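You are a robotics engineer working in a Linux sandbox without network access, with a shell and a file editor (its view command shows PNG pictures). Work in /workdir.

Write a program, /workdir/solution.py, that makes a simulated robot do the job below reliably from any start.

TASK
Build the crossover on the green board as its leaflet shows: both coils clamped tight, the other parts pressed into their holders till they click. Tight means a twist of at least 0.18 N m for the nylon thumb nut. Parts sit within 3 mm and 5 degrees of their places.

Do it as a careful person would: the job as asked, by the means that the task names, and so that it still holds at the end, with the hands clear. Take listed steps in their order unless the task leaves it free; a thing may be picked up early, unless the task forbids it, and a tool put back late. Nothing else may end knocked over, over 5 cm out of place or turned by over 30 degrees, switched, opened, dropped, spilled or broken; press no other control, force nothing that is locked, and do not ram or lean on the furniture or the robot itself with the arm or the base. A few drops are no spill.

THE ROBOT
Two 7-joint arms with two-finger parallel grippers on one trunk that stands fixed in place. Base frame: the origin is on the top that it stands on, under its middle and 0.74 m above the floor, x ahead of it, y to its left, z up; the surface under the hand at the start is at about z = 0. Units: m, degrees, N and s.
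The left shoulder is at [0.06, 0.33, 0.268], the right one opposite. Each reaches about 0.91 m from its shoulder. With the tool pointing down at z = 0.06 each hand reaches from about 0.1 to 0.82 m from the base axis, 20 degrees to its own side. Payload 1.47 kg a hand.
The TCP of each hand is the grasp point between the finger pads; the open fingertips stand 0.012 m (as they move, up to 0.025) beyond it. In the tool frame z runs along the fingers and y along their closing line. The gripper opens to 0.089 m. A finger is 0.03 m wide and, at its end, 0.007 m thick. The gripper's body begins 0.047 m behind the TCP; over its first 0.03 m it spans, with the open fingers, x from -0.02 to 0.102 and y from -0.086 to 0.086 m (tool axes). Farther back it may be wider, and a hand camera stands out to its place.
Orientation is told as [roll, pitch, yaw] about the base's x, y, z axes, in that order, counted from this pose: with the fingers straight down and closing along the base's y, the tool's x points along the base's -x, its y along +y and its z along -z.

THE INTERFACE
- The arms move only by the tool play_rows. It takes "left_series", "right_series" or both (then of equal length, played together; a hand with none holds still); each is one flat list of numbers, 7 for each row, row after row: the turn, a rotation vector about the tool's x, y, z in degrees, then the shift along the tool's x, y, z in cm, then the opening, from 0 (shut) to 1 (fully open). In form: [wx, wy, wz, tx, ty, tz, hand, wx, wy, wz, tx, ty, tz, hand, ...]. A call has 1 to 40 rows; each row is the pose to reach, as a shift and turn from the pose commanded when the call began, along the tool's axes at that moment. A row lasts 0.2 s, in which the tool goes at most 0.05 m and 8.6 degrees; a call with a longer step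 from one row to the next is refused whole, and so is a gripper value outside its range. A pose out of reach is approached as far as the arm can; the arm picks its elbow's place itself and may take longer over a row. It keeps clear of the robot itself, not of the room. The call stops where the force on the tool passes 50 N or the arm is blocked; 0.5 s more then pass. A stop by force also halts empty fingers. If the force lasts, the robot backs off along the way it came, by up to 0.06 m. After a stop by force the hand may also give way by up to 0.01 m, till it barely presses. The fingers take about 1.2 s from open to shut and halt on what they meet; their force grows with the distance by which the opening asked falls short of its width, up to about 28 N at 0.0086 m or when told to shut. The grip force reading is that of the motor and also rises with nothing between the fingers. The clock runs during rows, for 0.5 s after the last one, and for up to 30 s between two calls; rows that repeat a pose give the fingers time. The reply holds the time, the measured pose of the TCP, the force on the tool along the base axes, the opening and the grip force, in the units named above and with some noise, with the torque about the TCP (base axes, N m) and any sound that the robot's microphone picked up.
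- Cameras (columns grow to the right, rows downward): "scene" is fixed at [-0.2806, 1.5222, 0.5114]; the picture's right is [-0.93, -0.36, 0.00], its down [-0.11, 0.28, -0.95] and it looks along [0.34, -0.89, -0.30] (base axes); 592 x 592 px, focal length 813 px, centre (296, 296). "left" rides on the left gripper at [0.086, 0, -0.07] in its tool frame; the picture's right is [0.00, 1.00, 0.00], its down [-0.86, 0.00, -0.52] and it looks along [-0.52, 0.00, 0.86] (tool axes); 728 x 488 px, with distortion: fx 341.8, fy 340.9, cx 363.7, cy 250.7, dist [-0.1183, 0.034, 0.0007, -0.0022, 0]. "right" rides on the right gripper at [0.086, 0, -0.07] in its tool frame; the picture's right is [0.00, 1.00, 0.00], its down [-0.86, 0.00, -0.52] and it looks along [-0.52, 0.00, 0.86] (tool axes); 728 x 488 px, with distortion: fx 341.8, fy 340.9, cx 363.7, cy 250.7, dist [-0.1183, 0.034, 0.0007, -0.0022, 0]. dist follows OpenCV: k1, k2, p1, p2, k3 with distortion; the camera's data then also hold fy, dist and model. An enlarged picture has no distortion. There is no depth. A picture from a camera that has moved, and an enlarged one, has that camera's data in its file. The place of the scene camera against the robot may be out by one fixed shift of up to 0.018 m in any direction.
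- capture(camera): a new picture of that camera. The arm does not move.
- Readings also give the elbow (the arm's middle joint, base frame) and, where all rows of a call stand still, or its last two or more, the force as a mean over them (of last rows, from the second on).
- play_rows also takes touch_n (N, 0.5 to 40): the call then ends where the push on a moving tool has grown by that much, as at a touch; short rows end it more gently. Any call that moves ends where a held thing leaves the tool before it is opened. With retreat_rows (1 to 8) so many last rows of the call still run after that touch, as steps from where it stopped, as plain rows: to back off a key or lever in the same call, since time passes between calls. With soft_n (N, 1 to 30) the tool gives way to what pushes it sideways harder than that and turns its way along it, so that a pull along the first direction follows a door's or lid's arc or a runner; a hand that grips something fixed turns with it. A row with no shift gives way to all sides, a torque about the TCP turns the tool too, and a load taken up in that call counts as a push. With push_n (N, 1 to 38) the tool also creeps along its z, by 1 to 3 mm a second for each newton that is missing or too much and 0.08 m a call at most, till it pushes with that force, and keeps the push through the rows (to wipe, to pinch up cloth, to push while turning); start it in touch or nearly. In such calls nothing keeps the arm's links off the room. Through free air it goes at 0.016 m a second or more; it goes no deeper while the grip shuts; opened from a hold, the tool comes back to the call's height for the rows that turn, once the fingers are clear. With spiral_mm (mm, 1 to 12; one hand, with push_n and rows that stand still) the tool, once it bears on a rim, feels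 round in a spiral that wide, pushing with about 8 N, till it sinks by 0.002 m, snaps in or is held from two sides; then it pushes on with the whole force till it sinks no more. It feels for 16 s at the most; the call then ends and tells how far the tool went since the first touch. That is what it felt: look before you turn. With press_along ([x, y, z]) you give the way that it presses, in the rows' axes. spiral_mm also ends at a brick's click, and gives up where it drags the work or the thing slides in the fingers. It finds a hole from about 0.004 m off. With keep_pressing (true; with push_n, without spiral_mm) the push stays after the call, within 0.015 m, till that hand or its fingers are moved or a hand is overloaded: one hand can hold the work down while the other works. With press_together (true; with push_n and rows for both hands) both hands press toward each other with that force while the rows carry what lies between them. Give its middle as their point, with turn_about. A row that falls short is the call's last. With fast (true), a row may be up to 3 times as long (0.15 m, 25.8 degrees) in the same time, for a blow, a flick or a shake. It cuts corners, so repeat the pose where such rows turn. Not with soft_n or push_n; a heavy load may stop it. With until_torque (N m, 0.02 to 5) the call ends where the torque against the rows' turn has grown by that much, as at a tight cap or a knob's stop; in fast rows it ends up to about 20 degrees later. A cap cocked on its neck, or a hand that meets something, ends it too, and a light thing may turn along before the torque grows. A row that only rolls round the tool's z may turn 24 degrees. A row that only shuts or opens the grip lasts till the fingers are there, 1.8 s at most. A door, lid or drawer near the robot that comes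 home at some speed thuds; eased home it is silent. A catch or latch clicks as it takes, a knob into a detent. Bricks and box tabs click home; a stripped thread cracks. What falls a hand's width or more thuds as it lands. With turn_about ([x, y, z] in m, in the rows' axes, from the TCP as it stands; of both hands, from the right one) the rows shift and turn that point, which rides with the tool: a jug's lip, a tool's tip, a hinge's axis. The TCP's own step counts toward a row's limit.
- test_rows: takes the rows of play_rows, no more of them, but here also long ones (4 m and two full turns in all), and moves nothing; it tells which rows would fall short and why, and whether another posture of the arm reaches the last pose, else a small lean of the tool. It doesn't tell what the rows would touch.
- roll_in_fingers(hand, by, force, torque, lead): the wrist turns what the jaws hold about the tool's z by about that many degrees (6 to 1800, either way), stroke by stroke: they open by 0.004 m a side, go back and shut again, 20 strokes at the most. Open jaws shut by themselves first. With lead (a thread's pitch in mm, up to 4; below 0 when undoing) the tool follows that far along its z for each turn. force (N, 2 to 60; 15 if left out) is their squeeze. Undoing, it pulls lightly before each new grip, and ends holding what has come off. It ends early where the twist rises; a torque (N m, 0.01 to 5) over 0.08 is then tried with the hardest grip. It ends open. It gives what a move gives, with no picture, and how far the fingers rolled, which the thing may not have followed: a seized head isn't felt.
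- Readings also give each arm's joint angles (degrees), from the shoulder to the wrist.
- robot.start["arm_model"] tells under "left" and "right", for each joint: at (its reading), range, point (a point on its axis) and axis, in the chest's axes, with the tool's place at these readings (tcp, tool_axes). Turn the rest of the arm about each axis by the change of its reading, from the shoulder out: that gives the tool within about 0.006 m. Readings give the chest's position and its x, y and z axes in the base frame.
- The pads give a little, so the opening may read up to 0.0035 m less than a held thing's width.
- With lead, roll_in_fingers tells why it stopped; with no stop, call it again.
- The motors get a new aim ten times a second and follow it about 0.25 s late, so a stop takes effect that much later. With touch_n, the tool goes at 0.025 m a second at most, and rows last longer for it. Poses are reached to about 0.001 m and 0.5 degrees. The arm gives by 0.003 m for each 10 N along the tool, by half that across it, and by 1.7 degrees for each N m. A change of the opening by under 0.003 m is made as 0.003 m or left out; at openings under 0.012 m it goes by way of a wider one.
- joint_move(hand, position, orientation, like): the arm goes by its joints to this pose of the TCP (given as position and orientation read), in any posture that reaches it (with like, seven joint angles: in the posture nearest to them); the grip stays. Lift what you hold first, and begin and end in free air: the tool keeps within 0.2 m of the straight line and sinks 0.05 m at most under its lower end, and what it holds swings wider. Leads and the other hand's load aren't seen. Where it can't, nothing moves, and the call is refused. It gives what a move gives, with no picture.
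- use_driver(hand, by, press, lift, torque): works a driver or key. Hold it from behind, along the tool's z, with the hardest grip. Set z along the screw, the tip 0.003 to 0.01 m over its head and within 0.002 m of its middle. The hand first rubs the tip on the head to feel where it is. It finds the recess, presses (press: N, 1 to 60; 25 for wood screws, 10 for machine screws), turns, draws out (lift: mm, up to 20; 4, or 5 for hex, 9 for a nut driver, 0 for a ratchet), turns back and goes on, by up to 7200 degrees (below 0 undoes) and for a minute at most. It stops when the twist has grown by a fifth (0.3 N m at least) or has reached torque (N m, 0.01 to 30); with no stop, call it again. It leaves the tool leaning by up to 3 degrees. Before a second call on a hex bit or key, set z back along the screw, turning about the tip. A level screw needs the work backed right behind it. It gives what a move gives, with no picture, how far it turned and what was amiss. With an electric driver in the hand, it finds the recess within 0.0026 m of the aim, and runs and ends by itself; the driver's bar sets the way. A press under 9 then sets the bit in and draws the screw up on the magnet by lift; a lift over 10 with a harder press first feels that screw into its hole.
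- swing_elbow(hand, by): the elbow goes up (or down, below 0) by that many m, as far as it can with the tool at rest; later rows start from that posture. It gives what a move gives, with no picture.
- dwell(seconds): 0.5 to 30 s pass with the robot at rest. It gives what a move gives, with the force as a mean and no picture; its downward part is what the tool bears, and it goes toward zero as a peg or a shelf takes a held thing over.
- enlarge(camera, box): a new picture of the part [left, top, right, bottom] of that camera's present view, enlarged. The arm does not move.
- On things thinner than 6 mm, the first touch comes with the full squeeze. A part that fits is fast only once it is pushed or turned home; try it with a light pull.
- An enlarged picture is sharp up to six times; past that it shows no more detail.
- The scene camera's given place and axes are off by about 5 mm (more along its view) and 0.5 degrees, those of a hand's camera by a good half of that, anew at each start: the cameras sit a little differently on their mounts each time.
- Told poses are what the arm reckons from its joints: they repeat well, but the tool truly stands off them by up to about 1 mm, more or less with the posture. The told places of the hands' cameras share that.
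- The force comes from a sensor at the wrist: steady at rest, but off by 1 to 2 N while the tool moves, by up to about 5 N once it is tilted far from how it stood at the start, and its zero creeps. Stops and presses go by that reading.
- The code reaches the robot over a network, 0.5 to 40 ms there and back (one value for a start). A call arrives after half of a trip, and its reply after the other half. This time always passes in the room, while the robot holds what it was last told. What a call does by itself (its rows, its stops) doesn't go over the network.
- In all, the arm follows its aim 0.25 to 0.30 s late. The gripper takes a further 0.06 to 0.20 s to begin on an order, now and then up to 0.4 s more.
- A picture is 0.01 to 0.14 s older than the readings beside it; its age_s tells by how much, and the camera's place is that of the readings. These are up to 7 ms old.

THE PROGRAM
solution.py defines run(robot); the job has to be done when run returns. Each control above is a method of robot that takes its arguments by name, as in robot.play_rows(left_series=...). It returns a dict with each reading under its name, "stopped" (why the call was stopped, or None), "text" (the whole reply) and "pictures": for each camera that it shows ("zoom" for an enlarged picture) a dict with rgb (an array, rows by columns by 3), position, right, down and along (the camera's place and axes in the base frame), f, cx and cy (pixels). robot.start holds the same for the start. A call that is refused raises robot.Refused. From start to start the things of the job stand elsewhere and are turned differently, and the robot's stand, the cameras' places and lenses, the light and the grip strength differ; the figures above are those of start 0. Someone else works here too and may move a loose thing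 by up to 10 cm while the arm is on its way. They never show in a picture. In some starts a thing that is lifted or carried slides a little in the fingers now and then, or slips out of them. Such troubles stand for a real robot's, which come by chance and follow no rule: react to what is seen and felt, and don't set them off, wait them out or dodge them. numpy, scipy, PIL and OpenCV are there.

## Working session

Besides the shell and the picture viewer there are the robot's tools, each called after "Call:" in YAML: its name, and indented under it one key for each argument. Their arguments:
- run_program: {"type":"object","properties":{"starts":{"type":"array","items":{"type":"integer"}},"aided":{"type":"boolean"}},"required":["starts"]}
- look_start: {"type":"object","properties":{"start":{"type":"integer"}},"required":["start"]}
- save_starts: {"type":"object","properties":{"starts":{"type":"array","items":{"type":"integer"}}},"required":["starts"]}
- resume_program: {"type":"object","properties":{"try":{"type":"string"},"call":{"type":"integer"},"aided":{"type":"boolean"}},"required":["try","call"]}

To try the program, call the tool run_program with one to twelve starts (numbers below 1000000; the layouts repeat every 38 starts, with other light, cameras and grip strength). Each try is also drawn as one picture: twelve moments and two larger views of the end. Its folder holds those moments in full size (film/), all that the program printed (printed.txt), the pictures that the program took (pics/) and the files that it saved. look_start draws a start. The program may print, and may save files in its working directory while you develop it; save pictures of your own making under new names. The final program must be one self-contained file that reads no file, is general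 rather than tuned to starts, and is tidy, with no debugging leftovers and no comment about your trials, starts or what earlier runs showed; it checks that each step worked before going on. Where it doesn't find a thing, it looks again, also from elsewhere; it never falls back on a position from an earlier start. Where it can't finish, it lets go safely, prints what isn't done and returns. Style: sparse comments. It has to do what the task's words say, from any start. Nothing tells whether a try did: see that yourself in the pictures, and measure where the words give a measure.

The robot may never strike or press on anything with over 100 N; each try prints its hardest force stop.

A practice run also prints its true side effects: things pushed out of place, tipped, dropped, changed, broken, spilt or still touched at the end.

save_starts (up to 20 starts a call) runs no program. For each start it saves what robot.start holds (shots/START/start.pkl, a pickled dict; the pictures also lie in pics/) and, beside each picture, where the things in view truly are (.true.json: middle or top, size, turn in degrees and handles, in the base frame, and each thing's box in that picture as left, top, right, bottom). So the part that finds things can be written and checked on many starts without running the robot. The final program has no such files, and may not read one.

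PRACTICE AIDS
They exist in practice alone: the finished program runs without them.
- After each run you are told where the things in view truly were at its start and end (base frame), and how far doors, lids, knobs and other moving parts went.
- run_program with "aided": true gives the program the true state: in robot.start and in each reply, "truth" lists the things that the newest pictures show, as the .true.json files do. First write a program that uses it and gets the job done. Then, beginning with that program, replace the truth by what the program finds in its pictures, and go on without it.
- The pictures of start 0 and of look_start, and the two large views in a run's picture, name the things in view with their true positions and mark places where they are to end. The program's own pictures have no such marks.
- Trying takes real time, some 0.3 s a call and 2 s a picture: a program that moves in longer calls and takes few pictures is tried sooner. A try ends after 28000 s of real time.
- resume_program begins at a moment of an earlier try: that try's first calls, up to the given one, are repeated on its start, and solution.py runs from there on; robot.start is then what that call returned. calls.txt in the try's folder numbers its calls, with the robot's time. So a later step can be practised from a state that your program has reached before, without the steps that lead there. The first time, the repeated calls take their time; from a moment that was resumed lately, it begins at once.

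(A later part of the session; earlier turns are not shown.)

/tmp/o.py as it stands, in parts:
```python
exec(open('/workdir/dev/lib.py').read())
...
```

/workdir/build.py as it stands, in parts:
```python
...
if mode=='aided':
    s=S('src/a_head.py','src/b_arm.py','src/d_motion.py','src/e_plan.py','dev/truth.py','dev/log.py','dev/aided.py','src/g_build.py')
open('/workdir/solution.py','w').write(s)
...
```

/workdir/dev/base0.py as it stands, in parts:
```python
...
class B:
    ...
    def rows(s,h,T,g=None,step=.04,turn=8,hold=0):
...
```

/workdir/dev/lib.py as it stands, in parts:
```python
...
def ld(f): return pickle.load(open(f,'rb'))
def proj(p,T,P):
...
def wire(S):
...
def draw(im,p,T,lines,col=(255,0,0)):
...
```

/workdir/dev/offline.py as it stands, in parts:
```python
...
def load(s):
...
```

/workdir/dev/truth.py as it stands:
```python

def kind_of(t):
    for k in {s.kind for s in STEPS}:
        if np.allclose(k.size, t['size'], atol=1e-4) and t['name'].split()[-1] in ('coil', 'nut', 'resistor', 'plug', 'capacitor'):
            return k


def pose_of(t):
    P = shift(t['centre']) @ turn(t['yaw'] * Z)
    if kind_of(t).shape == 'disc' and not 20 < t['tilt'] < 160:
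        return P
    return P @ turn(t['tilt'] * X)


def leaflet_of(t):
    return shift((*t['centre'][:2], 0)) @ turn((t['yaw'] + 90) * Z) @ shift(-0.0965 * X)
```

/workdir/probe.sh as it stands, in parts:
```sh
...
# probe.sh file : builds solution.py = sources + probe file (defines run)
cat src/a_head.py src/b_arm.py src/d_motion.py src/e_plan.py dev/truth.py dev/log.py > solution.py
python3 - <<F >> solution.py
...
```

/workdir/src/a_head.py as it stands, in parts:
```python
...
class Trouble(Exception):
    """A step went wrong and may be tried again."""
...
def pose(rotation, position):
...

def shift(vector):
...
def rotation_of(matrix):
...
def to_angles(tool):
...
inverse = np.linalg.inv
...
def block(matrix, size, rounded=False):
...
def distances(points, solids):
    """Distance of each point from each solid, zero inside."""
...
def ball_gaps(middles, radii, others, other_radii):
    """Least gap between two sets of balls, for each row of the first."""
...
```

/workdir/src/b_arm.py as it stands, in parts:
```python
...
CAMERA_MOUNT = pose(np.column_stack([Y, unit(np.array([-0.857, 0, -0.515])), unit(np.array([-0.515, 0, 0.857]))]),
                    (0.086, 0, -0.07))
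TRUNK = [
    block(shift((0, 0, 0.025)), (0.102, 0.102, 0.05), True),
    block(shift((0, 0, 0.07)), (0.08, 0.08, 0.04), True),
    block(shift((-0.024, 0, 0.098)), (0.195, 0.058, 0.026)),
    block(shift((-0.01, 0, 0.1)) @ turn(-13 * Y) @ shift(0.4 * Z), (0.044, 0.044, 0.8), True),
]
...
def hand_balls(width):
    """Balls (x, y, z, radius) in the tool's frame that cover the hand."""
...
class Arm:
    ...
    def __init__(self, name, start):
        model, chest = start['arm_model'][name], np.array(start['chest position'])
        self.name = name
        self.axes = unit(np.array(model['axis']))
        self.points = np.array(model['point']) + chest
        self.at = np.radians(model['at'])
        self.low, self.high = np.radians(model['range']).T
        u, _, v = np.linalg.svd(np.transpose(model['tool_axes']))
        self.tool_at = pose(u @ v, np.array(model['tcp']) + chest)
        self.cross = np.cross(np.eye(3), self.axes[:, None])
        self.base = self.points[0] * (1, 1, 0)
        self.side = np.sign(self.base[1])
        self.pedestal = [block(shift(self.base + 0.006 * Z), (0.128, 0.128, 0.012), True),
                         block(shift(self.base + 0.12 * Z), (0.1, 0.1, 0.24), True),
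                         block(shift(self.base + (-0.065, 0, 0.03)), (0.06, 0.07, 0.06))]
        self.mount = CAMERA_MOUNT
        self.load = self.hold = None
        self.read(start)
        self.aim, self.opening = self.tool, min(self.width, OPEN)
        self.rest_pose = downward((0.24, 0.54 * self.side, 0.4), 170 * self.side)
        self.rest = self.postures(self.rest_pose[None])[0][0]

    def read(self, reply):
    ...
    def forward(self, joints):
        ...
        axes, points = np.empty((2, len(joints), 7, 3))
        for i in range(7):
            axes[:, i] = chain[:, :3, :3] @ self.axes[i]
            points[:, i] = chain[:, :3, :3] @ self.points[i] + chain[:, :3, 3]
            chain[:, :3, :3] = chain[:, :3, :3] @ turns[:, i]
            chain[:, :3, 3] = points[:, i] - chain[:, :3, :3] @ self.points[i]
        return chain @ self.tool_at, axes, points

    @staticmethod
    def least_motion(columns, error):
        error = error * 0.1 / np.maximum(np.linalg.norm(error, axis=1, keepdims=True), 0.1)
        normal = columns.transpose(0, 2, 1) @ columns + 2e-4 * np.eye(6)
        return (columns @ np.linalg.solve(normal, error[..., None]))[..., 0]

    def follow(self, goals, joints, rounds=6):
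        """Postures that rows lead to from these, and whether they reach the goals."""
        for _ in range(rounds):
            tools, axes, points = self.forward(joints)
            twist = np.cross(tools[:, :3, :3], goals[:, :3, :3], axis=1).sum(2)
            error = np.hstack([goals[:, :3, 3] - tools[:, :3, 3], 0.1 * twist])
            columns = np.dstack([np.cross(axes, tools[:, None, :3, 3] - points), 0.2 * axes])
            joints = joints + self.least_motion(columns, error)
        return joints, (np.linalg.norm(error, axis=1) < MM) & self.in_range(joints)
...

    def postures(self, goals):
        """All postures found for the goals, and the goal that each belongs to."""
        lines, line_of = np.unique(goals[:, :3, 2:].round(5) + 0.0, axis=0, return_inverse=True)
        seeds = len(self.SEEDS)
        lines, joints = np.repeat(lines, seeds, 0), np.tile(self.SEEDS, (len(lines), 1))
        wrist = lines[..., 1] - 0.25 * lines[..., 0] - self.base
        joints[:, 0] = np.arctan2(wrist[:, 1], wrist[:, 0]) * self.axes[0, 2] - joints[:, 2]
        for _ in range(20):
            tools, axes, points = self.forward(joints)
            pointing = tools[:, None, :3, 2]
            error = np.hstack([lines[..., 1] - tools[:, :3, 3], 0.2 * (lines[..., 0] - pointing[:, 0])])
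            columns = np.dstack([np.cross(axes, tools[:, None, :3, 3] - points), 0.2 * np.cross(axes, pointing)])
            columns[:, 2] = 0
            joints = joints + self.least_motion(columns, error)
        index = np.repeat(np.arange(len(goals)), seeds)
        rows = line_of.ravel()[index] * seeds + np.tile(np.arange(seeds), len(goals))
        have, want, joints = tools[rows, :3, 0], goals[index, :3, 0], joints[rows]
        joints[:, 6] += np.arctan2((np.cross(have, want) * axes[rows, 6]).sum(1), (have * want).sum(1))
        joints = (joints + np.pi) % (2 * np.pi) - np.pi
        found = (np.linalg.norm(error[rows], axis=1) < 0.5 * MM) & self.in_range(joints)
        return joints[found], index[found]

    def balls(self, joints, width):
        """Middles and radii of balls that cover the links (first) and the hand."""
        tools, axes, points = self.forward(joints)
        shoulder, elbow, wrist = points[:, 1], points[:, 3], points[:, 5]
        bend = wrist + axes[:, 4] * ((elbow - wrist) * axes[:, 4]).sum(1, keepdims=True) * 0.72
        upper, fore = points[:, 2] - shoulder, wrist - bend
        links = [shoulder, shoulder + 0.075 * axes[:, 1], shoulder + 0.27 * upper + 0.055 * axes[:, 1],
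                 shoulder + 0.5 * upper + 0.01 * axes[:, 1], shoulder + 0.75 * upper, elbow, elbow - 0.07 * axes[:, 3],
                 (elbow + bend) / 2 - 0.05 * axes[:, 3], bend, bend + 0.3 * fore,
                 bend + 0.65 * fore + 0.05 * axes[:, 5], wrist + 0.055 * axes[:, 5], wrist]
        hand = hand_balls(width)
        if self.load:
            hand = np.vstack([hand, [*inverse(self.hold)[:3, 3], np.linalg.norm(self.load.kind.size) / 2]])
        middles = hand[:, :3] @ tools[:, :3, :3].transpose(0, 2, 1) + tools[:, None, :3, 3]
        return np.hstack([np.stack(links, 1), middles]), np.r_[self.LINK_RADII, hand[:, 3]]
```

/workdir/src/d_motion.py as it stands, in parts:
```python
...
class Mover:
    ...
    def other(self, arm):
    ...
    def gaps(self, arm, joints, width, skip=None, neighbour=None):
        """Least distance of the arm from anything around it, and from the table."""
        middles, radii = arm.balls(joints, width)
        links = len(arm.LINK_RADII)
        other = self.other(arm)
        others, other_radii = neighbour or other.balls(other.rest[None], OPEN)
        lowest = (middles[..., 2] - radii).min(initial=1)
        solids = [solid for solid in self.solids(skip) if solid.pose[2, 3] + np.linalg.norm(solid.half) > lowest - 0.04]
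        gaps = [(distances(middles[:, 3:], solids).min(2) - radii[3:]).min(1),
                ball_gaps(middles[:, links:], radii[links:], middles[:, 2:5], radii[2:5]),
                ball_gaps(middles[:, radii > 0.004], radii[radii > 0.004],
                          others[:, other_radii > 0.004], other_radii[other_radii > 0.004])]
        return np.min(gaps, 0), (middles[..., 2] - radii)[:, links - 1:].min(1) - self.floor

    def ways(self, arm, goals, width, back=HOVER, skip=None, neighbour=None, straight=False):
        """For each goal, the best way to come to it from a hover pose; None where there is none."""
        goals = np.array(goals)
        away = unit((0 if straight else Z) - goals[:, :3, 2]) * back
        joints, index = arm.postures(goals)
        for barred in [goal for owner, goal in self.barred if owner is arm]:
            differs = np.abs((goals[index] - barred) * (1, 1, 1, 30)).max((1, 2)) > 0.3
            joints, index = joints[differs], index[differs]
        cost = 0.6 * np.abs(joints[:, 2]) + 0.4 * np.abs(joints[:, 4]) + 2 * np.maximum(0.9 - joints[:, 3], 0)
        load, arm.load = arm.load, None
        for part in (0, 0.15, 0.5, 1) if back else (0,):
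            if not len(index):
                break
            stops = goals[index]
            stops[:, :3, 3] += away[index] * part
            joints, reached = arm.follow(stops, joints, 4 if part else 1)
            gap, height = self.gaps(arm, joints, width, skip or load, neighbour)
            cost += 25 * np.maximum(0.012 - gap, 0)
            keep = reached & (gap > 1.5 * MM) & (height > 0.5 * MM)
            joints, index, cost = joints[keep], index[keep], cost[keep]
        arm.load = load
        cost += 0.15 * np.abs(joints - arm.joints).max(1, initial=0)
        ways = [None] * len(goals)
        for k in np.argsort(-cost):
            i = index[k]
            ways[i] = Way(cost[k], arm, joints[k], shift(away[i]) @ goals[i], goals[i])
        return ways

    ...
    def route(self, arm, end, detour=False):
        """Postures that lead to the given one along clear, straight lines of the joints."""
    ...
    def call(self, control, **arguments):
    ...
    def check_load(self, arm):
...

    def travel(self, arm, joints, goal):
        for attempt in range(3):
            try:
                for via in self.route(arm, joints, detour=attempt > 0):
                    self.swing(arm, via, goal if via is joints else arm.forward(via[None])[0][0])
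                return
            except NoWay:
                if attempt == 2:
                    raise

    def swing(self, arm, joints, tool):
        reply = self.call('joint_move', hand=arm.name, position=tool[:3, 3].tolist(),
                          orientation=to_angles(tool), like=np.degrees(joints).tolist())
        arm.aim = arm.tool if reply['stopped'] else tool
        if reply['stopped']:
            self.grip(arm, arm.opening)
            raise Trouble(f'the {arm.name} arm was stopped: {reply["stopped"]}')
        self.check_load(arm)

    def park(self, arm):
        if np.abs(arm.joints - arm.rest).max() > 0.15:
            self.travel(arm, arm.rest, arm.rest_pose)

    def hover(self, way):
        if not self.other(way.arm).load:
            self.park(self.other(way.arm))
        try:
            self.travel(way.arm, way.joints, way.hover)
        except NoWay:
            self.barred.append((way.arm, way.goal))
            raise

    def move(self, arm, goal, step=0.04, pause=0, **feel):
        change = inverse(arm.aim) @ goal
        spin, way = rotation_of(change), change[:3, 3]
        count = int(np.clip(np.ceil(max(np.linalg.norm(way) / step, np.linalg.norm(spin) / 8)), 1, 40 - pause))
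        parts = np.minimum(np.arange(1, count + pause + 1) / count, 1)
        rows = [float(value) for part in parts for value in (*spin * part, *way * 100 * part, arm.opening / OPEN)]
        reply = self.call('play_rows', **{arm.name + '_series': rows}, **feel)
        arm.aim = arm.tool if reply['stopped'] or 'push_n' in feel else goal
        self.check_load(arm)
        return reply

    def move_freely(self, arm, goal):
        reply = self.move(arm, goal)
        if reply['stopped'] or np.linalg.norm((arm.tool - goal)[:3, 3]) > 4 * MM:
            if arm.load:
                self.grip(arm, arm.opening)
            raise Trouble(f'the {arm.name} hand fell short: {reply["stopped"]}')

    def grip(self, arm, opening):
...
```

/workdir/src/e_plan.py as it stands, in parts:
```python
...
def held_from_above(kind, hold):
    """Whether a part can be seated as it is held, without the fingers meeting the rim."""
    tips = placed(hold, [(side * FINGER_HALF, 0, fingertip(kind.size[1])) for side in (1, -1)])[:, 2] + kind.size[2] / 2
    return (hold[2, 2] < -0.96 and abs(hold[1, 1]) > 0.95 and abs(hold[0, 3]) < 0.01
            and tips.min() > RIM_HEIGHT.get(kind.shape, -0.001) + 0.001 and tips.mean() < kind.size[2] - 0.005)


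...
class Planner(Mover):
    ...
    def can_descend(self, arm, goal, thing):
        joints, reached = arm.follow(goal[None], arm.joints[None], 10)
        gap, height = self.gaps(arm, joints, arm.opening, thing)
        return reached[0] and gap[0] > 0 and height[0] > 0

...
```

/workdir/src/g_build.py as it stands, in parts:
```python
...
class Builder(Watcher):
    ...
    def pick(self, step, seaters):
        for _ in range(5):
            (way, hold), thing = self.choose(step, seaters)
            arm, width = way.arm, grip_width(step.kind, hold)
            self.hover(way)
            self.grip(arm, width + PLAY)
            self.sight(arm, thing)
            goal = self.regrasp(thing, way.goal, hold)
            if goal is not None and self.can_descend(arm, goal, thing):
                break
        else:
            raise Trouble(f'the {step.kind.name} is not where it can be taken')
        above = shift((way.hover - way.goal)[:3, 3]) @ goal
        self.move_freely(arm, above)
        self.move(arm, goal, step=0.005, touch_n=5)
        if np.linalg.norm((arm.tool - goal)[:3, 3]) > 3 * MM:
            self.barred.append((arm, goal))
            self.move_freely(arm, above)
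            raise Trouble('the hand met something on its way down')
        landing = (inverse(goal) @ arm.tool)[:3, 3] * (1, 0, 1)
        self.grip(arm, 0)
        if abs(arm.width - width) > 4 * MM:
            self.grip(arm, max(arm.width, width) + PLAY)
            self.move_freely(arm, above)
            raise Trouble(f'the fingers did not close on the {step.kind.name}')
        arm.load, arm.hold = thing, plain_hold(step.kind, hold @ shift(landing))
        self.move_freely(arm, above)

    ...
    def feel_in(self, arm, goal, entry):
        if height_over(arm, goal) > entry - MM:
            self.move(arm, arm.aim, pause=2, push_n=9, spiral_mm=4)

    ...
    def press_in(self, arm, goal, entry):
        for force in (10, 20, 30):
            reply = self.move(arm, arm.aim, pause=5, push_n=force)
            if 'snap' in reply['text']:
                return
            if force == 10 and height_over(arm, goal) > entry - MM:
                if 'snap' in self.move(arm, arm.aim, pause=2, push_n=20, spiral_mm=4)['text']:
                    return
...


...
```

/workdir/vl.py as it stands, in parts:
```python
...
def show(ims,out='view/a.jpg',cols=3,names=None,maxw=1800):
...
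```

View /workdir/view/a.jpg

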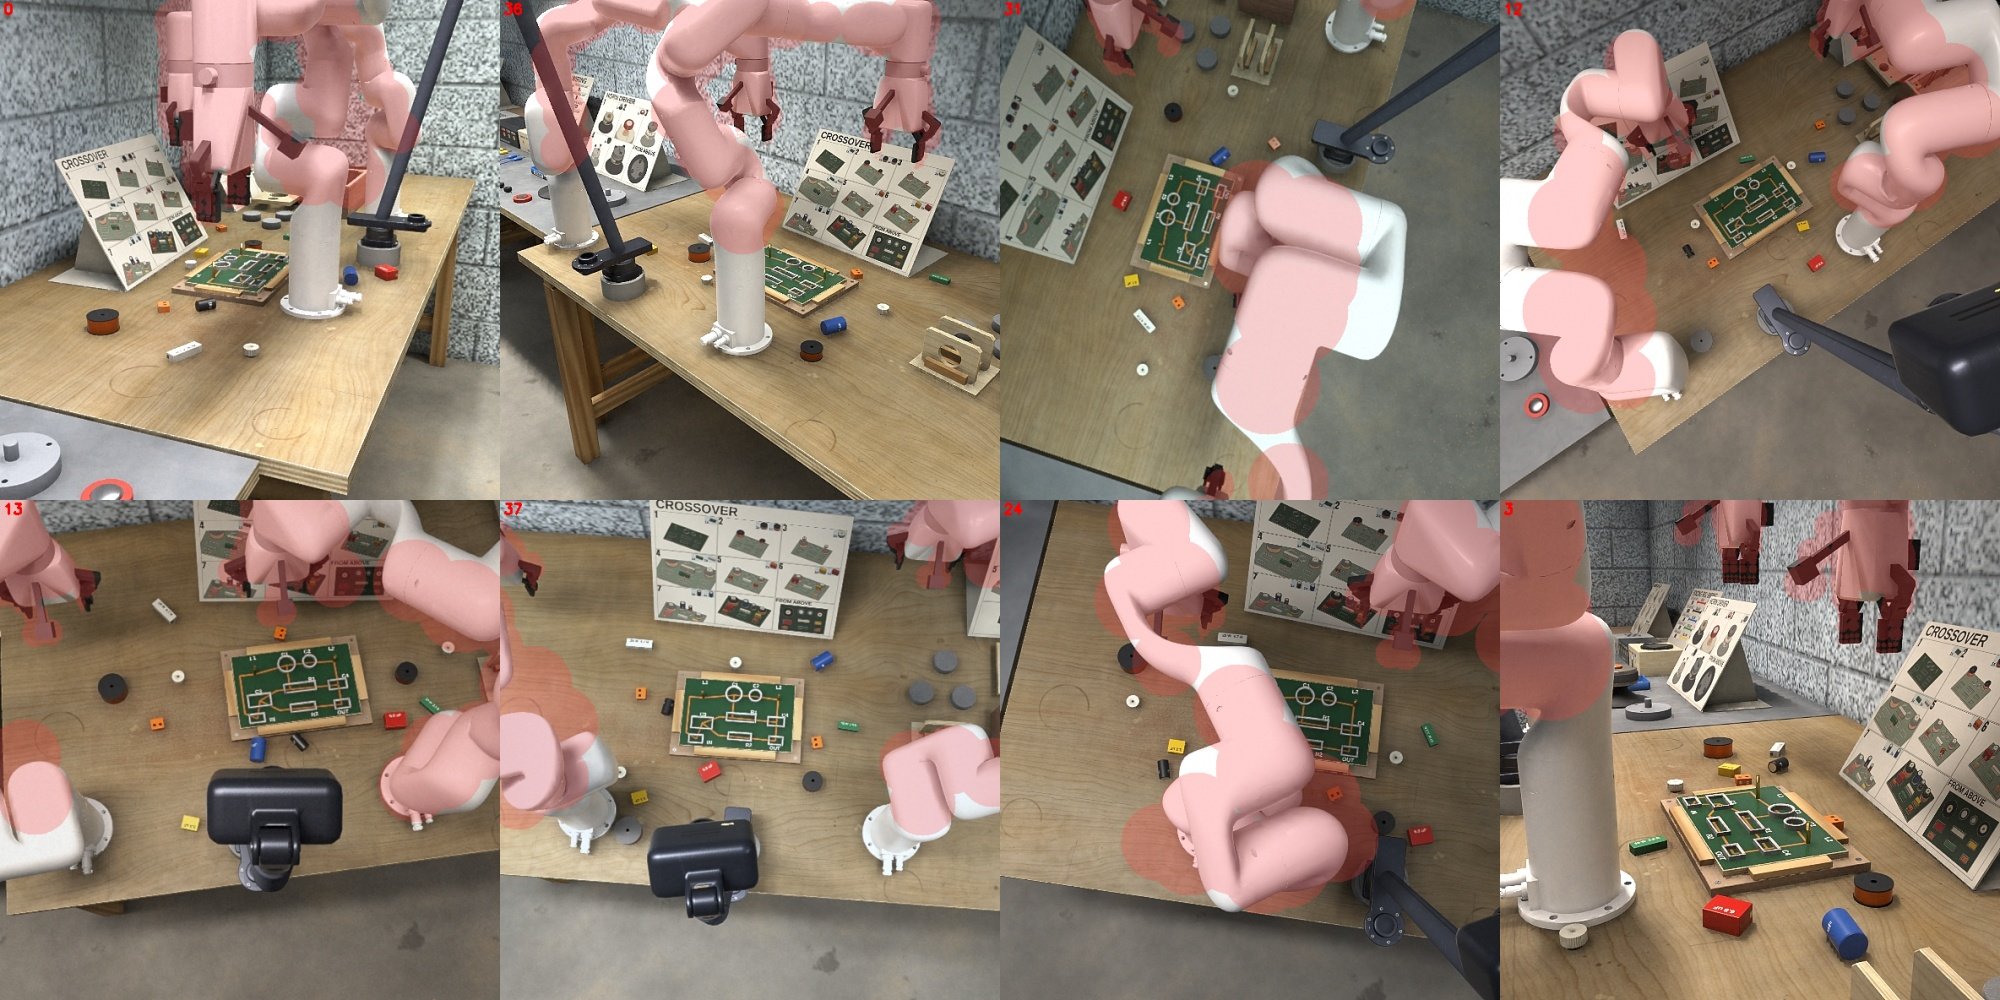

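```bash
cd /workdir && python3 - <<'E'
p='src/b_arm.py';s=open(p).read()
i=s.index("        upper, fore =");j=s.index("        hand = hand_balls(width)")
s=s[:i]+'''        upper, fore, outer = points[:, 2] - shoulder, wrist - bend, self.side * axes
        links = [shoulder, shoulder - 0.075 * outer[:, 1], shoulder + 0.27 * upper - 0.055 * outer[:, 1],
                 shoulder + 0.5 * upper - 0.01 * outer[:, 1], shoulder + 0.75 * upper, elbow, elbow + 0.07 * outer[:, 3],
                 (elbow + bend) / 2 + 0.05 * outer[:, 3], bend, bend + 0.33 * fore,
                 bend + 0.68 * fore + 0.055 * outer[:, 5], wrist + 0.055 * outer[:, 5], wrist]
'''+s[j:]
open(p,'w').write(s)
E
python3 /tmp/o.py
```

```text
(no output)
```

View /workdir/view/a.jpg

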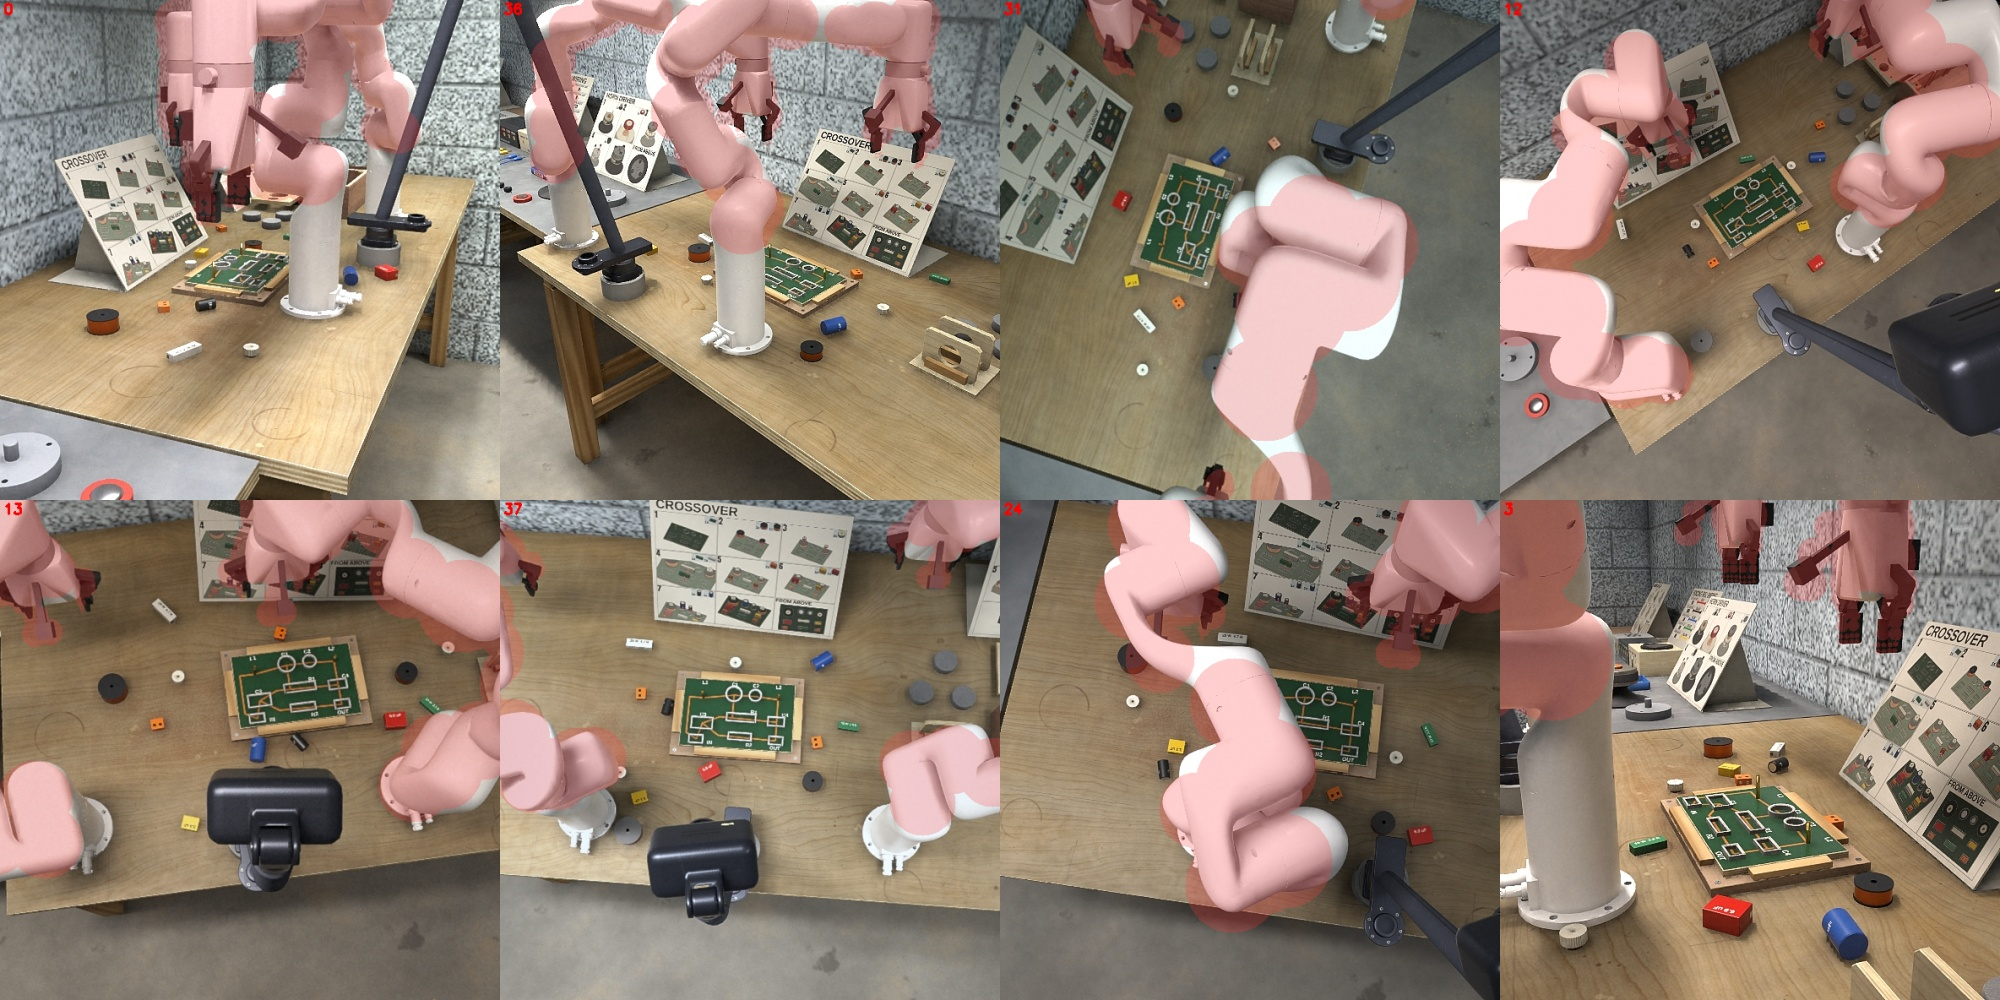

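```bash
cd /workdir && cat > /tmp/o.py <<'E'
exec(open('/workdir/dev/lib.py').read())
import collections
np.set_printoptions(precision=0)
C=collections.defaultdict(list);NL=13
for run in('019_start1','019_start2'):
    st=ld(f'/workdir/runs/{run}/start.pkl');A={n:Arm(n,st) for n in('left','right')}
    for n,q0,q,q1,res,tr,oj in ld(f'/workdir/runs/{run}/probe.pkl'):
        a=A[n];o=A['left' if n=='right' else 'right'];m,r=a.balls(q[None],.04);m=m[0];ob,orr=o.balls(oj[None],.089)
        g={}
        for nm,S in(('trunk',TRUNK),('own',a.pedestal),('oped',o.pedestal)):
            d=distances(m[5:],S)-r[5:,None];i,j=np.unravel_index(d.argmin(),d.shape);g[nm]=(d.min(),i+5,j)
        d=np.linalg.norm(m[:,None]-ob[0],axis=2)-r[:,None]-orr;i,j=np.unravel_index(d.argmin(),d.shape);g['other']=(d.min(),i,0)
        d=np.linalg.norm(m[10:,None]-m[:5],axis=2)-r[10:,None]-r[:5];i,j=np.unravel_index(d.argmin(),d.shape);g['self']=(d.min(),i+10,0)
        k=min(g,key=lambda k:g[k][0]);miss=np.degrees(abs(q1-q).max())
        lab='+' if res=='ok' and miss<7 and 'short' not in tr else 't' if res=='ok' and miss<7 else 'm' if res=='ok' else 'R' if 'refused' in res else 'HIT'
        i=g[k][1];part='link' if i<NL else 'wrist' if r[i]>.044 else 'body' if r[i]>.035 else 'cam' if abs(inverse(a.forward(q[None])[0][0])[0]@np.r_[m[i],1])>.05 else 'finger'
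        if g[k][0]<.06:C[(k,int(g[k][2]),part)].append((round(g[k][0]*1000),lab,n[0]))
for k in sorted(C):print(k,' '.join('%d%s'%(x[0],x[1]) for x in sorted(C[k])))
E
python3 /tmp/o.py
```

```text
('oped', 1, 'finger') 18R
('other', 0, 'body') -8+ -5R 6+ 26+ 48+
('other', 0, 'cam') -16R -7R 2+ 3+ 9R 20+ 24+ 30+ 33+ 39+
('other', 0, 'link') -71R -54R -47R -40R -36R -35R -35R -28R -22R -21R -20R -20R -19R -19R -17R -16R -15R -15R -14R -14R -14R -12R -12R -12R -12R -8R -8R -6R -6R -5R 2+ 2R 2R 3R 5R 5R 7+ 8R 12R 15HIT 17+ 17+ 20+ 20+ 27+ 28+ 32+ 35+ 37+ 41+ 43+
('other', 0, 'wrist') -20R -18R -17R -17R -16R -15R -14R -14R -12R -12R -12R -11R -10R -8R -7+ -7R -7R -4R -4R -3R -2R -1+ -1+ -1+ 1R 5R 5R 7R 8+ 8+ 9R 9R 12+ 12+ 12+ 12+ 12+ 14R 15HIT 16+ 19+ 24+ 24+ 24+ 25+ 26HIT 28+ 34+
('own', 1, 'body') -2R 2R 3R 4R 7R 9R 22R 25+ 26+ 37+ 37+ 38+ 45+
('own', 1, 'cam') -4R -1R 1R 1R 5R 16+ 17+ 22+ 23+ 24+ 25+ 26+ 26+ 38+ 41+ 41HIT 44+ 49+ 53+
('own', 1, 'finger') 4R 4R 7R 15R 38+ 44+
('self', 0, 'body') -35R -24R -10R -5R 15R 16R 17+ 18+ 32+ 33+
('self', 0, 'cam') -43R -2+ 0+ 29+
('self', 0, 'link') -10R -3R -3R -1R 4R 9R 10R 12R 19+ 19+ 26+ 35+ 37+ 38+ 39+ 44+ 57+
('self', 0, 'wrist') -67R -63R -60R -38R -37R -31R -30R -27R -23R -19R -9R -6R 1+ 1R 2+ 6R 15+ 17+ 18R 20+ 22m 38+ 38+ 39+ 43m
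('trunk', 0, 'finger') 7+
('trunk', 2, 'body') 28+ 45+
('trunk', 2, 'cam') -3+ -3+ 2+ 6+ 9+ 12+ 12+ 15+ 18+ 23+ 25+ 26+ 26+ 27+ 28+ 28+ 30+ 31+ 31+ 34+ 35+ 40+ 42+ 43+ 43m 44+ 49+
('trunk', 2, 'finger') -5m -4+ -4R 1+ 3+ 4+ 6+ 7+ 7R 12+ 13+ 15+ 15+ 16+ 17+ 19+ 22+ 22+ 24+ 27+ 30+ 31+ 33+ 33+ 34+ 34+ 34+ 36+ 43+ 44+ 45+ 45m 48+
('trunk', 2, 'link') 37+
('trunk', 3, 'body') -5R -4R -2+ -1+ 3+ 37+
('trunk', 3, 'cam') 4+ 8+ 10+ 17+ 18+ 21+ 41+ 44+
('trunk', 3, 'link') -17R -12R -12R -4+ -4R 1R 5+ 6+ 11+ 14+ 46+
('trunk', 3, 'wrist') 50+
```

```bash
cd /workdir && python3 - <<'E'
p='src/b_arm.py';s=open(p).read()
s=s.replace("block(shift(self.base + 0.12 * Z), (0.1, 0.1, 0.24), True)","block(shift(self.base + 0.12 * Z), (0.135, 0.135, 0.24), True)")
s=s.replace("(0.044, 0.044, 0.8), True)","(0.056, 0.056, 0.8), True)").replace("(0.195, 0.058, 0.026)","(0.205, 0.068, 0.036)")
s=s.replace("    SEEDS =","    UPPER_ARM, WRIST = 5, 10\n    SEEDS =")
open(p,'w').write(s)
p='src/d_motion.py';s=open(p).read()
i=s.index("        links = len(arm.LINK_RADII)");j=s.index("    def ways(")
s=s[:i]+'''        upper, wrist, other = arm.UPPER_ARM, arm.WRIST, self.other(arm)
        others, other_radii = neighbour or other.balls(other.rest[None], OPEN)
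        big, others_big = radii > 0.004, other_radii > 0.004
        other_radii = other_radii + np.where(other_radii > 0.044, 0.03, 0.01)
        lowest = (middles[..., 2] - radii).min(initial=1)
        solids = [solid for solid in self.solids(skip) if solid.pose[2, 3] + np.linalg.norm(solid.half) > lowest - 0.04]
        gaps = [(distances(middles[:, upper:], solids).min(2) - radii[upper:]).min(1),
                ball_gaps(middles[:, wrist:], radii[wrist:], middles[:, :upper], radii[:upper] + 0.016),
                ball_gaps(middles[:, big], radii[big], others[:, others_big], other_radii[others_big])]
        return np.min(gaps, 0), (middles[..., 2] - radii)[:, wrist:].min(1) - self.floor

'''+s[j:]
s=s.replace('''        cost = 0.6 * np.abs(joints[:, 2]) + 0.4 * np.abs(joints[:, 4]) + 2 * np.maximum(0.9 - joints[:, 3], 0)
''','''        cost = arm.awkwardness(joints)
''')
i=s.index('    def travel(');j=s.index('    def park(')
s=s[:i]+'''    def travel(self, arm, joints, goal):
        for attempt in range(3):
            try:
                for via in self.route(arm, joints, detour=attempt > 0):
                    self.swing(arm, via, goal if via is joints else None)
                return
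            except NoWay:
                if attempt == 2:
                    raise

    def swing(self, arm, joints, goal=None):
        """One line of the joints, taken in halves where the robot will not take it whole."""
        tool = arm.forward(joints[None])[0][0] if goal is None else goal
        try:
            reply = self.call('joint_move', hand=arm.name, position=tool[:3, 3].tolist(),
                              orientation=to_angles(tool), like=np.degrees(joints).tolist())
        except NoWay:
            whole = np.abs(joints - arm.joints).max()
            if whole < 0.35:
                raise
            self.swing(arm, (arm.joints + joints) / 2)
            if np.abs(joints - arm.joints).max() > 0.8 * whole:
                raise
            return self.swing(arm, joints, goal)
        arm.aim = arm.tool if reply['stopped'] else tool
        if reply['stopped']:
            self.grip(arm, arm.opening)
            raise Trouble(f'the {arm.name} arm was stopped: {reply["stopped"]}')
        self.check_load(arm)

'''+s[j:]
i=s.index('    def move(');j=s.index('    def move_freely(')
s=s[:i]+'''    def rows(self, arm, goal, step, pause=0):
        change = inverse(arm.aim) @ goal
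        spin, way = rotation_of(change), change[:3, 3]
        count = int(np.clip(np.ceil(max(np.linalg.norm(way) / step, np.linalg.norm(spin) / 8)), 1, 40 - pause))
        parts = np.minimum(np.arange(1, count + pause + 1) / count, 1)
        return {arm.name + '_series': [float(value) for part in parts
                                       for value in (*spin * part, *way * 100 * part, arm.opening / OPEN)]}

    def reaches(self, arm, goal):
        return 'short' not in self.robot.test_rows(**self.rows(arm, goal, 0.02))['text']

    def move(self, arm, goal, step=0.04, pause=0, **feel):
        reply = self.call('play_rows', **self.rows(arm, goal, step, pause), **feel)
        arm.aim = arm.tool if reply['stopped'] or 'push_n' in feel else goal
        self.check_load(arm)
        return reply

    def press(self, arm, force, pause=5, **feel):
        return self.move(arm, arm.aim, pause=pause, push_n=force, press_along=(-arm.aim[2, :3]).tolist(), **feel)

'''+s[j:]
open(p,'w').write(s)
p='src/b_arm.py';s=open(p).read()
s=s.replace('''    def postures(self, goals):''','''    @staticmethod
    def awkwardness(joints):
        """Grows with a swivelled elbow, a rolled forearm, a stretched arm and a wrist near its singularity."""
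        return (0.6 * np.abs(joints[:, 2]) + 0.4 * np.abs(joints[:, 4]) + 2 * np.maximum(0.9 - joints[:, 3], 0)
                + 4 * np.maximum(0.35 - np.abs(np.sin(joints[:, 5])), 0))

    def postures(self, goals):''')
open(p,'w').write(s)
p='src/e_plan.py';s=open(p).read()
s=s.replace("    return (hold[2, 2] < -0.96 and","    return (hold[2, 2] < (-0.998 if kind is NUT else -0.96) and")
s=s.replace("        return reached[0] and gap[0] > 0 and height[0] > 0","        return reached[0] and gap[0] > 0 and height[0] > 0 and self.reaches(arm, goal)")
open(p,'w').write(s)
p='src/g_build.py';s=open(p).read()
s=s.replace("self.move(arm, arm.aim, pause=2, push_n=9, spiral_mm=4)","self.press(arm, 9, pause=2, spiral_mm=4)").replace("self.move(arm, arm.aim, pause=5, push_n=force)","self.press(arm, force)").replace("self.move(arm, arm.aim, pause=2, push_n=20, spiral_mm=4)","self.press(arm, 20, pause=2, spiral_mm=4)")
s=s.replace('''            if goal is not None and self.can_descend(arm, goal, thing):
                break
''','''            if goal is not None:
                if self.can_descend(arm, goal, thing):
                    break
                self.barred.append((arm, goal))
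''')
s=s.replace("        for _ in range(5):\n            (way, hold)","        for _ in range(8):\n            (way, hold)")
open(p,'w').write(s)
E
grep -h "" runs/019_start2/probe.pkl >/dev/null; python3 - <<'E'
import pickle
print({d[5] for d in pickle.load(open('/workdir/runs/019_start2/probe.pkl','rb'))})
E
ls dev/layouts | wc -l; python3 - <<'E'
import json
for s in range(38):
    t=json.load(open(f'/workdir/dev/layouts/{s}.json'));print(s,sum(x['name'].split()[-1] in('coil','nut','resistor','plug','capacitor') for x in t),end=' | ')
E
```

```text
{None, 'every row is in reach'}
38
0 12 | 1 12 | 2 11 | 3 12 | 4 12 | 5 12 | 6 11 | 7 12 | 8 12 | 9 11 | 10 12 | 11 10 | 12 11 | 13 12 | 14 12 | 15 12 | 16 12 | 17 12 | 18 12 | 19 12 | 20 11 | 21 11 | 22 12 | 23 11 | 24 12 | 25 12 | 26 12 | 27 12 | 28 12 | 29 12 | 30 11 | 31 11 | 32 12 | 33 12 | 34 11 | 35 12 | 36 10 | 37 12 | 
```

```bash
cd /workdir && export OMP_NUM_THREADS=1 OPENBLAS_NUM_THREADS=1 && (python3 dev/offline.py $(seq 0 2 37) > /tmp/a.txt 2>&1 & python3 dev/offline.py $(seq 1 2 37) > /tmp/b.txt 2>&1; wait); sort -n /tmp/a.txt /tmp/b.txt | cut -c1-260
```

```text
0 14s L1:ls L2:ls L1:ls L2:ls R1:l~0+rxs R2:rxs+F IN:NOSEAT OUT:rxs C3:l+!no clear route for the left arm C4:r+xs C1:l~15+lx+s C2:l~0lx+s
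1 16s L1:ls+ L2:ls L1:ls L2:l~15ls R1:r+x+s R2:rx+s IN:r+x+s OUT:r+F~0+lx+s C3:l+x+s C4:rxs C1:r~15rx+s C2:l+Fx+s
2 12s L1:l+Fs+ L2:rs L1:rs L2:rs R1:lxs R2:l+x+s IN:l+x+s OUT:r+F~15+lxs C3:rx+s C4:missing C1:r~15+rx+s C2:r+x+s
3 16s L1:ls L2:rs L1:rs L2:r~28+rs R1:rx+s R2:r+F~0+lxs IN:rx+s OUT:NOPICK[ 0.414 -0.242] C3:r~15+rxs C4:lxs C1:rx+s C2:lxs
4 21s L1:ls L2:ls L1:ls L2:NOPICK[ 0.419 -0.013] R1:l~15r+x+s R2:r~15rx+s IN:rx+s OUT:l~15lx+s C3:r+Fx+s C4:l~15r+x+s C1:NOPICK[ 0.175 -0.098] C2:r+x+s
5 14s L1:ls L2:rs L1:rs L2:l~15ls R1:r+x+s R2:r+Fx+s IN:r~0rx+s OUT:l~0l+xs C3:rx+s C4:lxs C1:NOPICK[ 0.424 -0.185] C2:lxs
6 14s L1:ls+ L2:r+Fs+ L1:ls L2:r+Fs+ R1:rx+s R2:rx+s IN:rx+s OUT:l~15r+x+s C3:l~15r+x+s C4:rxs C1:r+~0rx+s C2:missing
7 12s L1:r+s L2:r~15rs L1:rs L2:rs R1:lx+s R2:rx+s IN:rx+s OUT:lxs+F C3:NOPICK[ 0.421 -0.199] C4:lxs C1:rx+s C2:lxs
8 15s L1:ls L2:r+Fs+ L1:r+Fs+ L2:l~15ls R1:r+x+s R2:rx+s IN:r~0+lxs OUT:NOPICK[ 0.421 -0.058] C3:rxs C4:lx+s C1:rx+s C2:lxs
9 13s L1:ls L2:ls L1:ls L2:l+Fs+ R1:l~0+r+xs R2:r+xs+F IN:l+~0+r+xs OUT:missing C3:l~0r+xs C4:lxs+ C1:rxs C2:l~62l+s
10 17s L1:l+Fs+ L2:ls L1:ls L2:r~15ls R1:r+x+s R2:rx+s IN:lx+s OUT:r~15+lx+s C3:l+x+s C4:lx+s C1:r~15lx+s C2:l~15lxs
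11 no board
12 no board
13 15s L1:ls L2:rs L1:rs L2:rs R1:rx+s R2:r~15+rx+s IN:r+x+s OUT:r~0lxs C3:r+F~0+lxs C4:r+x+s C1:l~0+lxs C2:NOPICK[ 0.179 -0.121]
14 16s L1:ls L2:ls L1:ls L2:rs R1:r~0lxs R2:rx+s IN:r+x+s OUT:r~15+lxs C3:r+F!no clear route for the right arm C4:l~15lxs C1:NOPICK[ 0.179 -0.082] C2:lxs
15 10s L1:ls L2:ls L1:ls L2:ls R1:lxs R2:l+x+s IN:rx+s OUT:r+x+s C3:l~15lx+s C4:rxs C1:rx+s C2:l+x+s
16 19s L1:ls+ L2:ls L1:ls L2:r+~15rs R1:l+F~0+rxs R2:lx+s IN:NOPICK[0.418 0.009] OUT:NOPICK[0.418 0.009] C3:r~15rxs C4:l~15+rx+s C1:lx+s C2:NOPICK[0.242 0.184]
17 16s L1:ls L2:ls L1:rs L2:r~15+rs R1:rx+s R2:r+F~15+lxs IN:lxs OUT:r~0lxs C3:rxs C4:l+~0+r+x+s C1:rxs C2:lxs
18 12s L1:ls+ L2:rs L1:rs L2:r+s R1:rx+s R2:rxs IN:r+xs OUT:r+x+s C3:r+F~15++rxs C4:r+x+s C1:rx+s C2:r+x+s
19 16s L1:ls+ L2:ls L1:ls L2:r+F!no clear route for the right arm R1:lx+s R2:l+x+s IN:lx+s OUT:r+~15rxs C3:r+~15rxs C4:lx+s C1:l~0rxs C2:l+F~62+rxs
20 11s L1:ls+ L2:ls L1:ls L2:ls R1:lx+s R2:!no clear route for the right arm IN:lx+s OUT:r++F~0+l+x+s C3:l+x+s C4:missing C1:l+x+s C2:lx+s
21 13s L1:ls L2:ls L1:ls L2:r+Fs+ R1:lxs R2:r~0lxs IN:lxs OUT:l+x+s C3:missing C4:l+F~0+lxs C1:r~0rx+s C2:r+~0lxs
22 12s L1:r+s L2:rs L1:rs L2:r+Fs+ R1:rxs R2:rxs IN:r+x+s OUT:l~0lxs+F C3:r+x+s C4:r+x+s C1:rx+s C2:l~15lxs
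23 13s L1:r+s+ L2:rs L1:l~15ls L2:missing R1:lxs R2:r~0lxs IN:lxs OUT:r~0lxs C3:l+x+s C4:lxs C1:rxs C2:l+xs
24 19s L1:ls L2:r+~15rs L1:rs L2:ls R1:l+F!no clear route for the left arm R2:l+x+s IN:r+~0rxs+F OUT:l+x+s C3:l+~0lxs+ C4:l~15+r+xs C1:l+Fx+s C2:l+F~0+lx+s
25 13s L1:ls L2:rs L1:rs L2:r+Fs+ R1:lxs R2:rxs IN:r+x+s OUT:r~15lxs C3:r+F~0+lxs C4:l+~0+lxs C1:rx+s C2:r+x+s
26 21s L1:l~15ls L2:rs L1:rs L2:r~15rs R1:r~0lxs R2:r+Fx+s IN:r+Fx+s OUT:r+~62+lxs C3:r~0lxs C4:lxs C1:r~15+lxs C2:lxs
27 19s L1:ls L2:r+F~15+rs L1:rs L2:l+~15ls R1:l~0lxs R2:r~0lxs IN:l+xs OUT:r~0lxs C3:rxs C4:lxs C1:rx+s C2:r+x+s
28 no board
29 16s L1:l+s L2:ls L1:ls L2:l~0ls R1:l~28r+x+s R2:r+F~0+rx+s IN:rxs OUT:r+x+s C3:rxs C4:l~0r+x+s C1:r+Fx+s C2:r+x+s
30 16s L1:ls L2:rs L1:rs L2:missing R1:l+F~0+l+xs R2:r~0+!no clear route for the right arm IN:NOPICK[ 0.368 -0.253] OUT:NOPICK[ 0.368 -0.253] C3:r+F!no clear route for the right arm C4:l+xs+F C1:r+x+s C2:lxs
31 no board
32 15s L1:ls L2:rs L1:rs L2:rs R1:r~15+lxs R2:r~15lxs IN:rx+s OUT:r+Fx+s C3:r~15rx+s C4:r+x+s C1:rx+s C2:lx+s
33 15s L1:rs+ L2:r+Fs+ L1:l+Fs+ L2:r~15l+s R1:r+x+s R2:rx+s IN:r+xs OUT:r+x+s C3:r~0rx+s C4:rx+s C1:r~15rx+s C2:r+x+s
34 16s L1:r+s+ L2:rs L1:rs L2:l~15r+s R1:lx+s R2:r+Fx+s IN:r+x+s OUT:l~0r+x+s C3:missing C4:l~0+r+x+s C1:rxs C2:lxs
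35 14s L1:ls+ L2:ls L1:ls L2:ls R1:l+F~0++rxs R2:l~0rxs IN:r+xs+F OUT:l+~0+rxs C3:lxs+ C4:lxs C1:rxs C2:lxs
36 13s L1:r+s+ L2:r+Fs+ L1:rs L2:rs R1:rxs R2:r~0++lxs IN:r~0+lxs OUT:missing C3:missing C4:lxs C1:r~15+lxs C2:l+xs
37 no board
```

```bash
cd /workdir && cat >> dev/lib.py <<'E'
def ortho(p,T,c,half,z,res):
    xs=c[0]+np.arange(half[0],-half[0],-res); ys=c[1]+np.arange(half[1],-half[1],-res)
    A,B=np.meshgrid(xs,ys,indexing='ij'); uv,d=proj(p,T,np.stack([A,B,A*0+z],-1)); uv[d<.02]=-9
    return cv2.remap(p['rgb'],*uv.astype(np.float32).transpose(2,0,1),cv2.INTER_LINEAR)
E
cat > /tmp/o.py <<'E'
exec(open('/workdir/dev/lib.py').read())
R='/workdir/runs/014_start1';ims=[]
B=shift((.3,-.03,0))
S=[block(B@shift((0,0,.006)),(.202,.286,.012))]+[block(B@shift((s*.089,0,.0165)),(.016,.17,.009)) for s in(1,-1)]+[block(B@shift((0,s*.134,.0165)),(.11,.016,.009)) for s in(1,-1)]
for f in sorted(glob.glob(R+'/data/*'))[14:32]:
    d=ld(f)
    if d['tag'] not in('board','seat'):continue
    p=dict(d['pic']);T=d['tool']@CAMERA_MOUNT;im=cv2.resize(p['rgb'],None,fx=1.5,fy=1.5,interpolation=cv2.INTER_CUBIC)
    for k in('f','fy','cx','cy'):p[k]*=1.5
    for s in S: draw(im,p,T,wire(s))
    ims.append(im[:600,100:1000])
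show([ims[i] for i in(1,2,6,7)],'/workdir/view/a.jpg',2)
E
python3 /tmp/o.py
```

```text
(no output)
```

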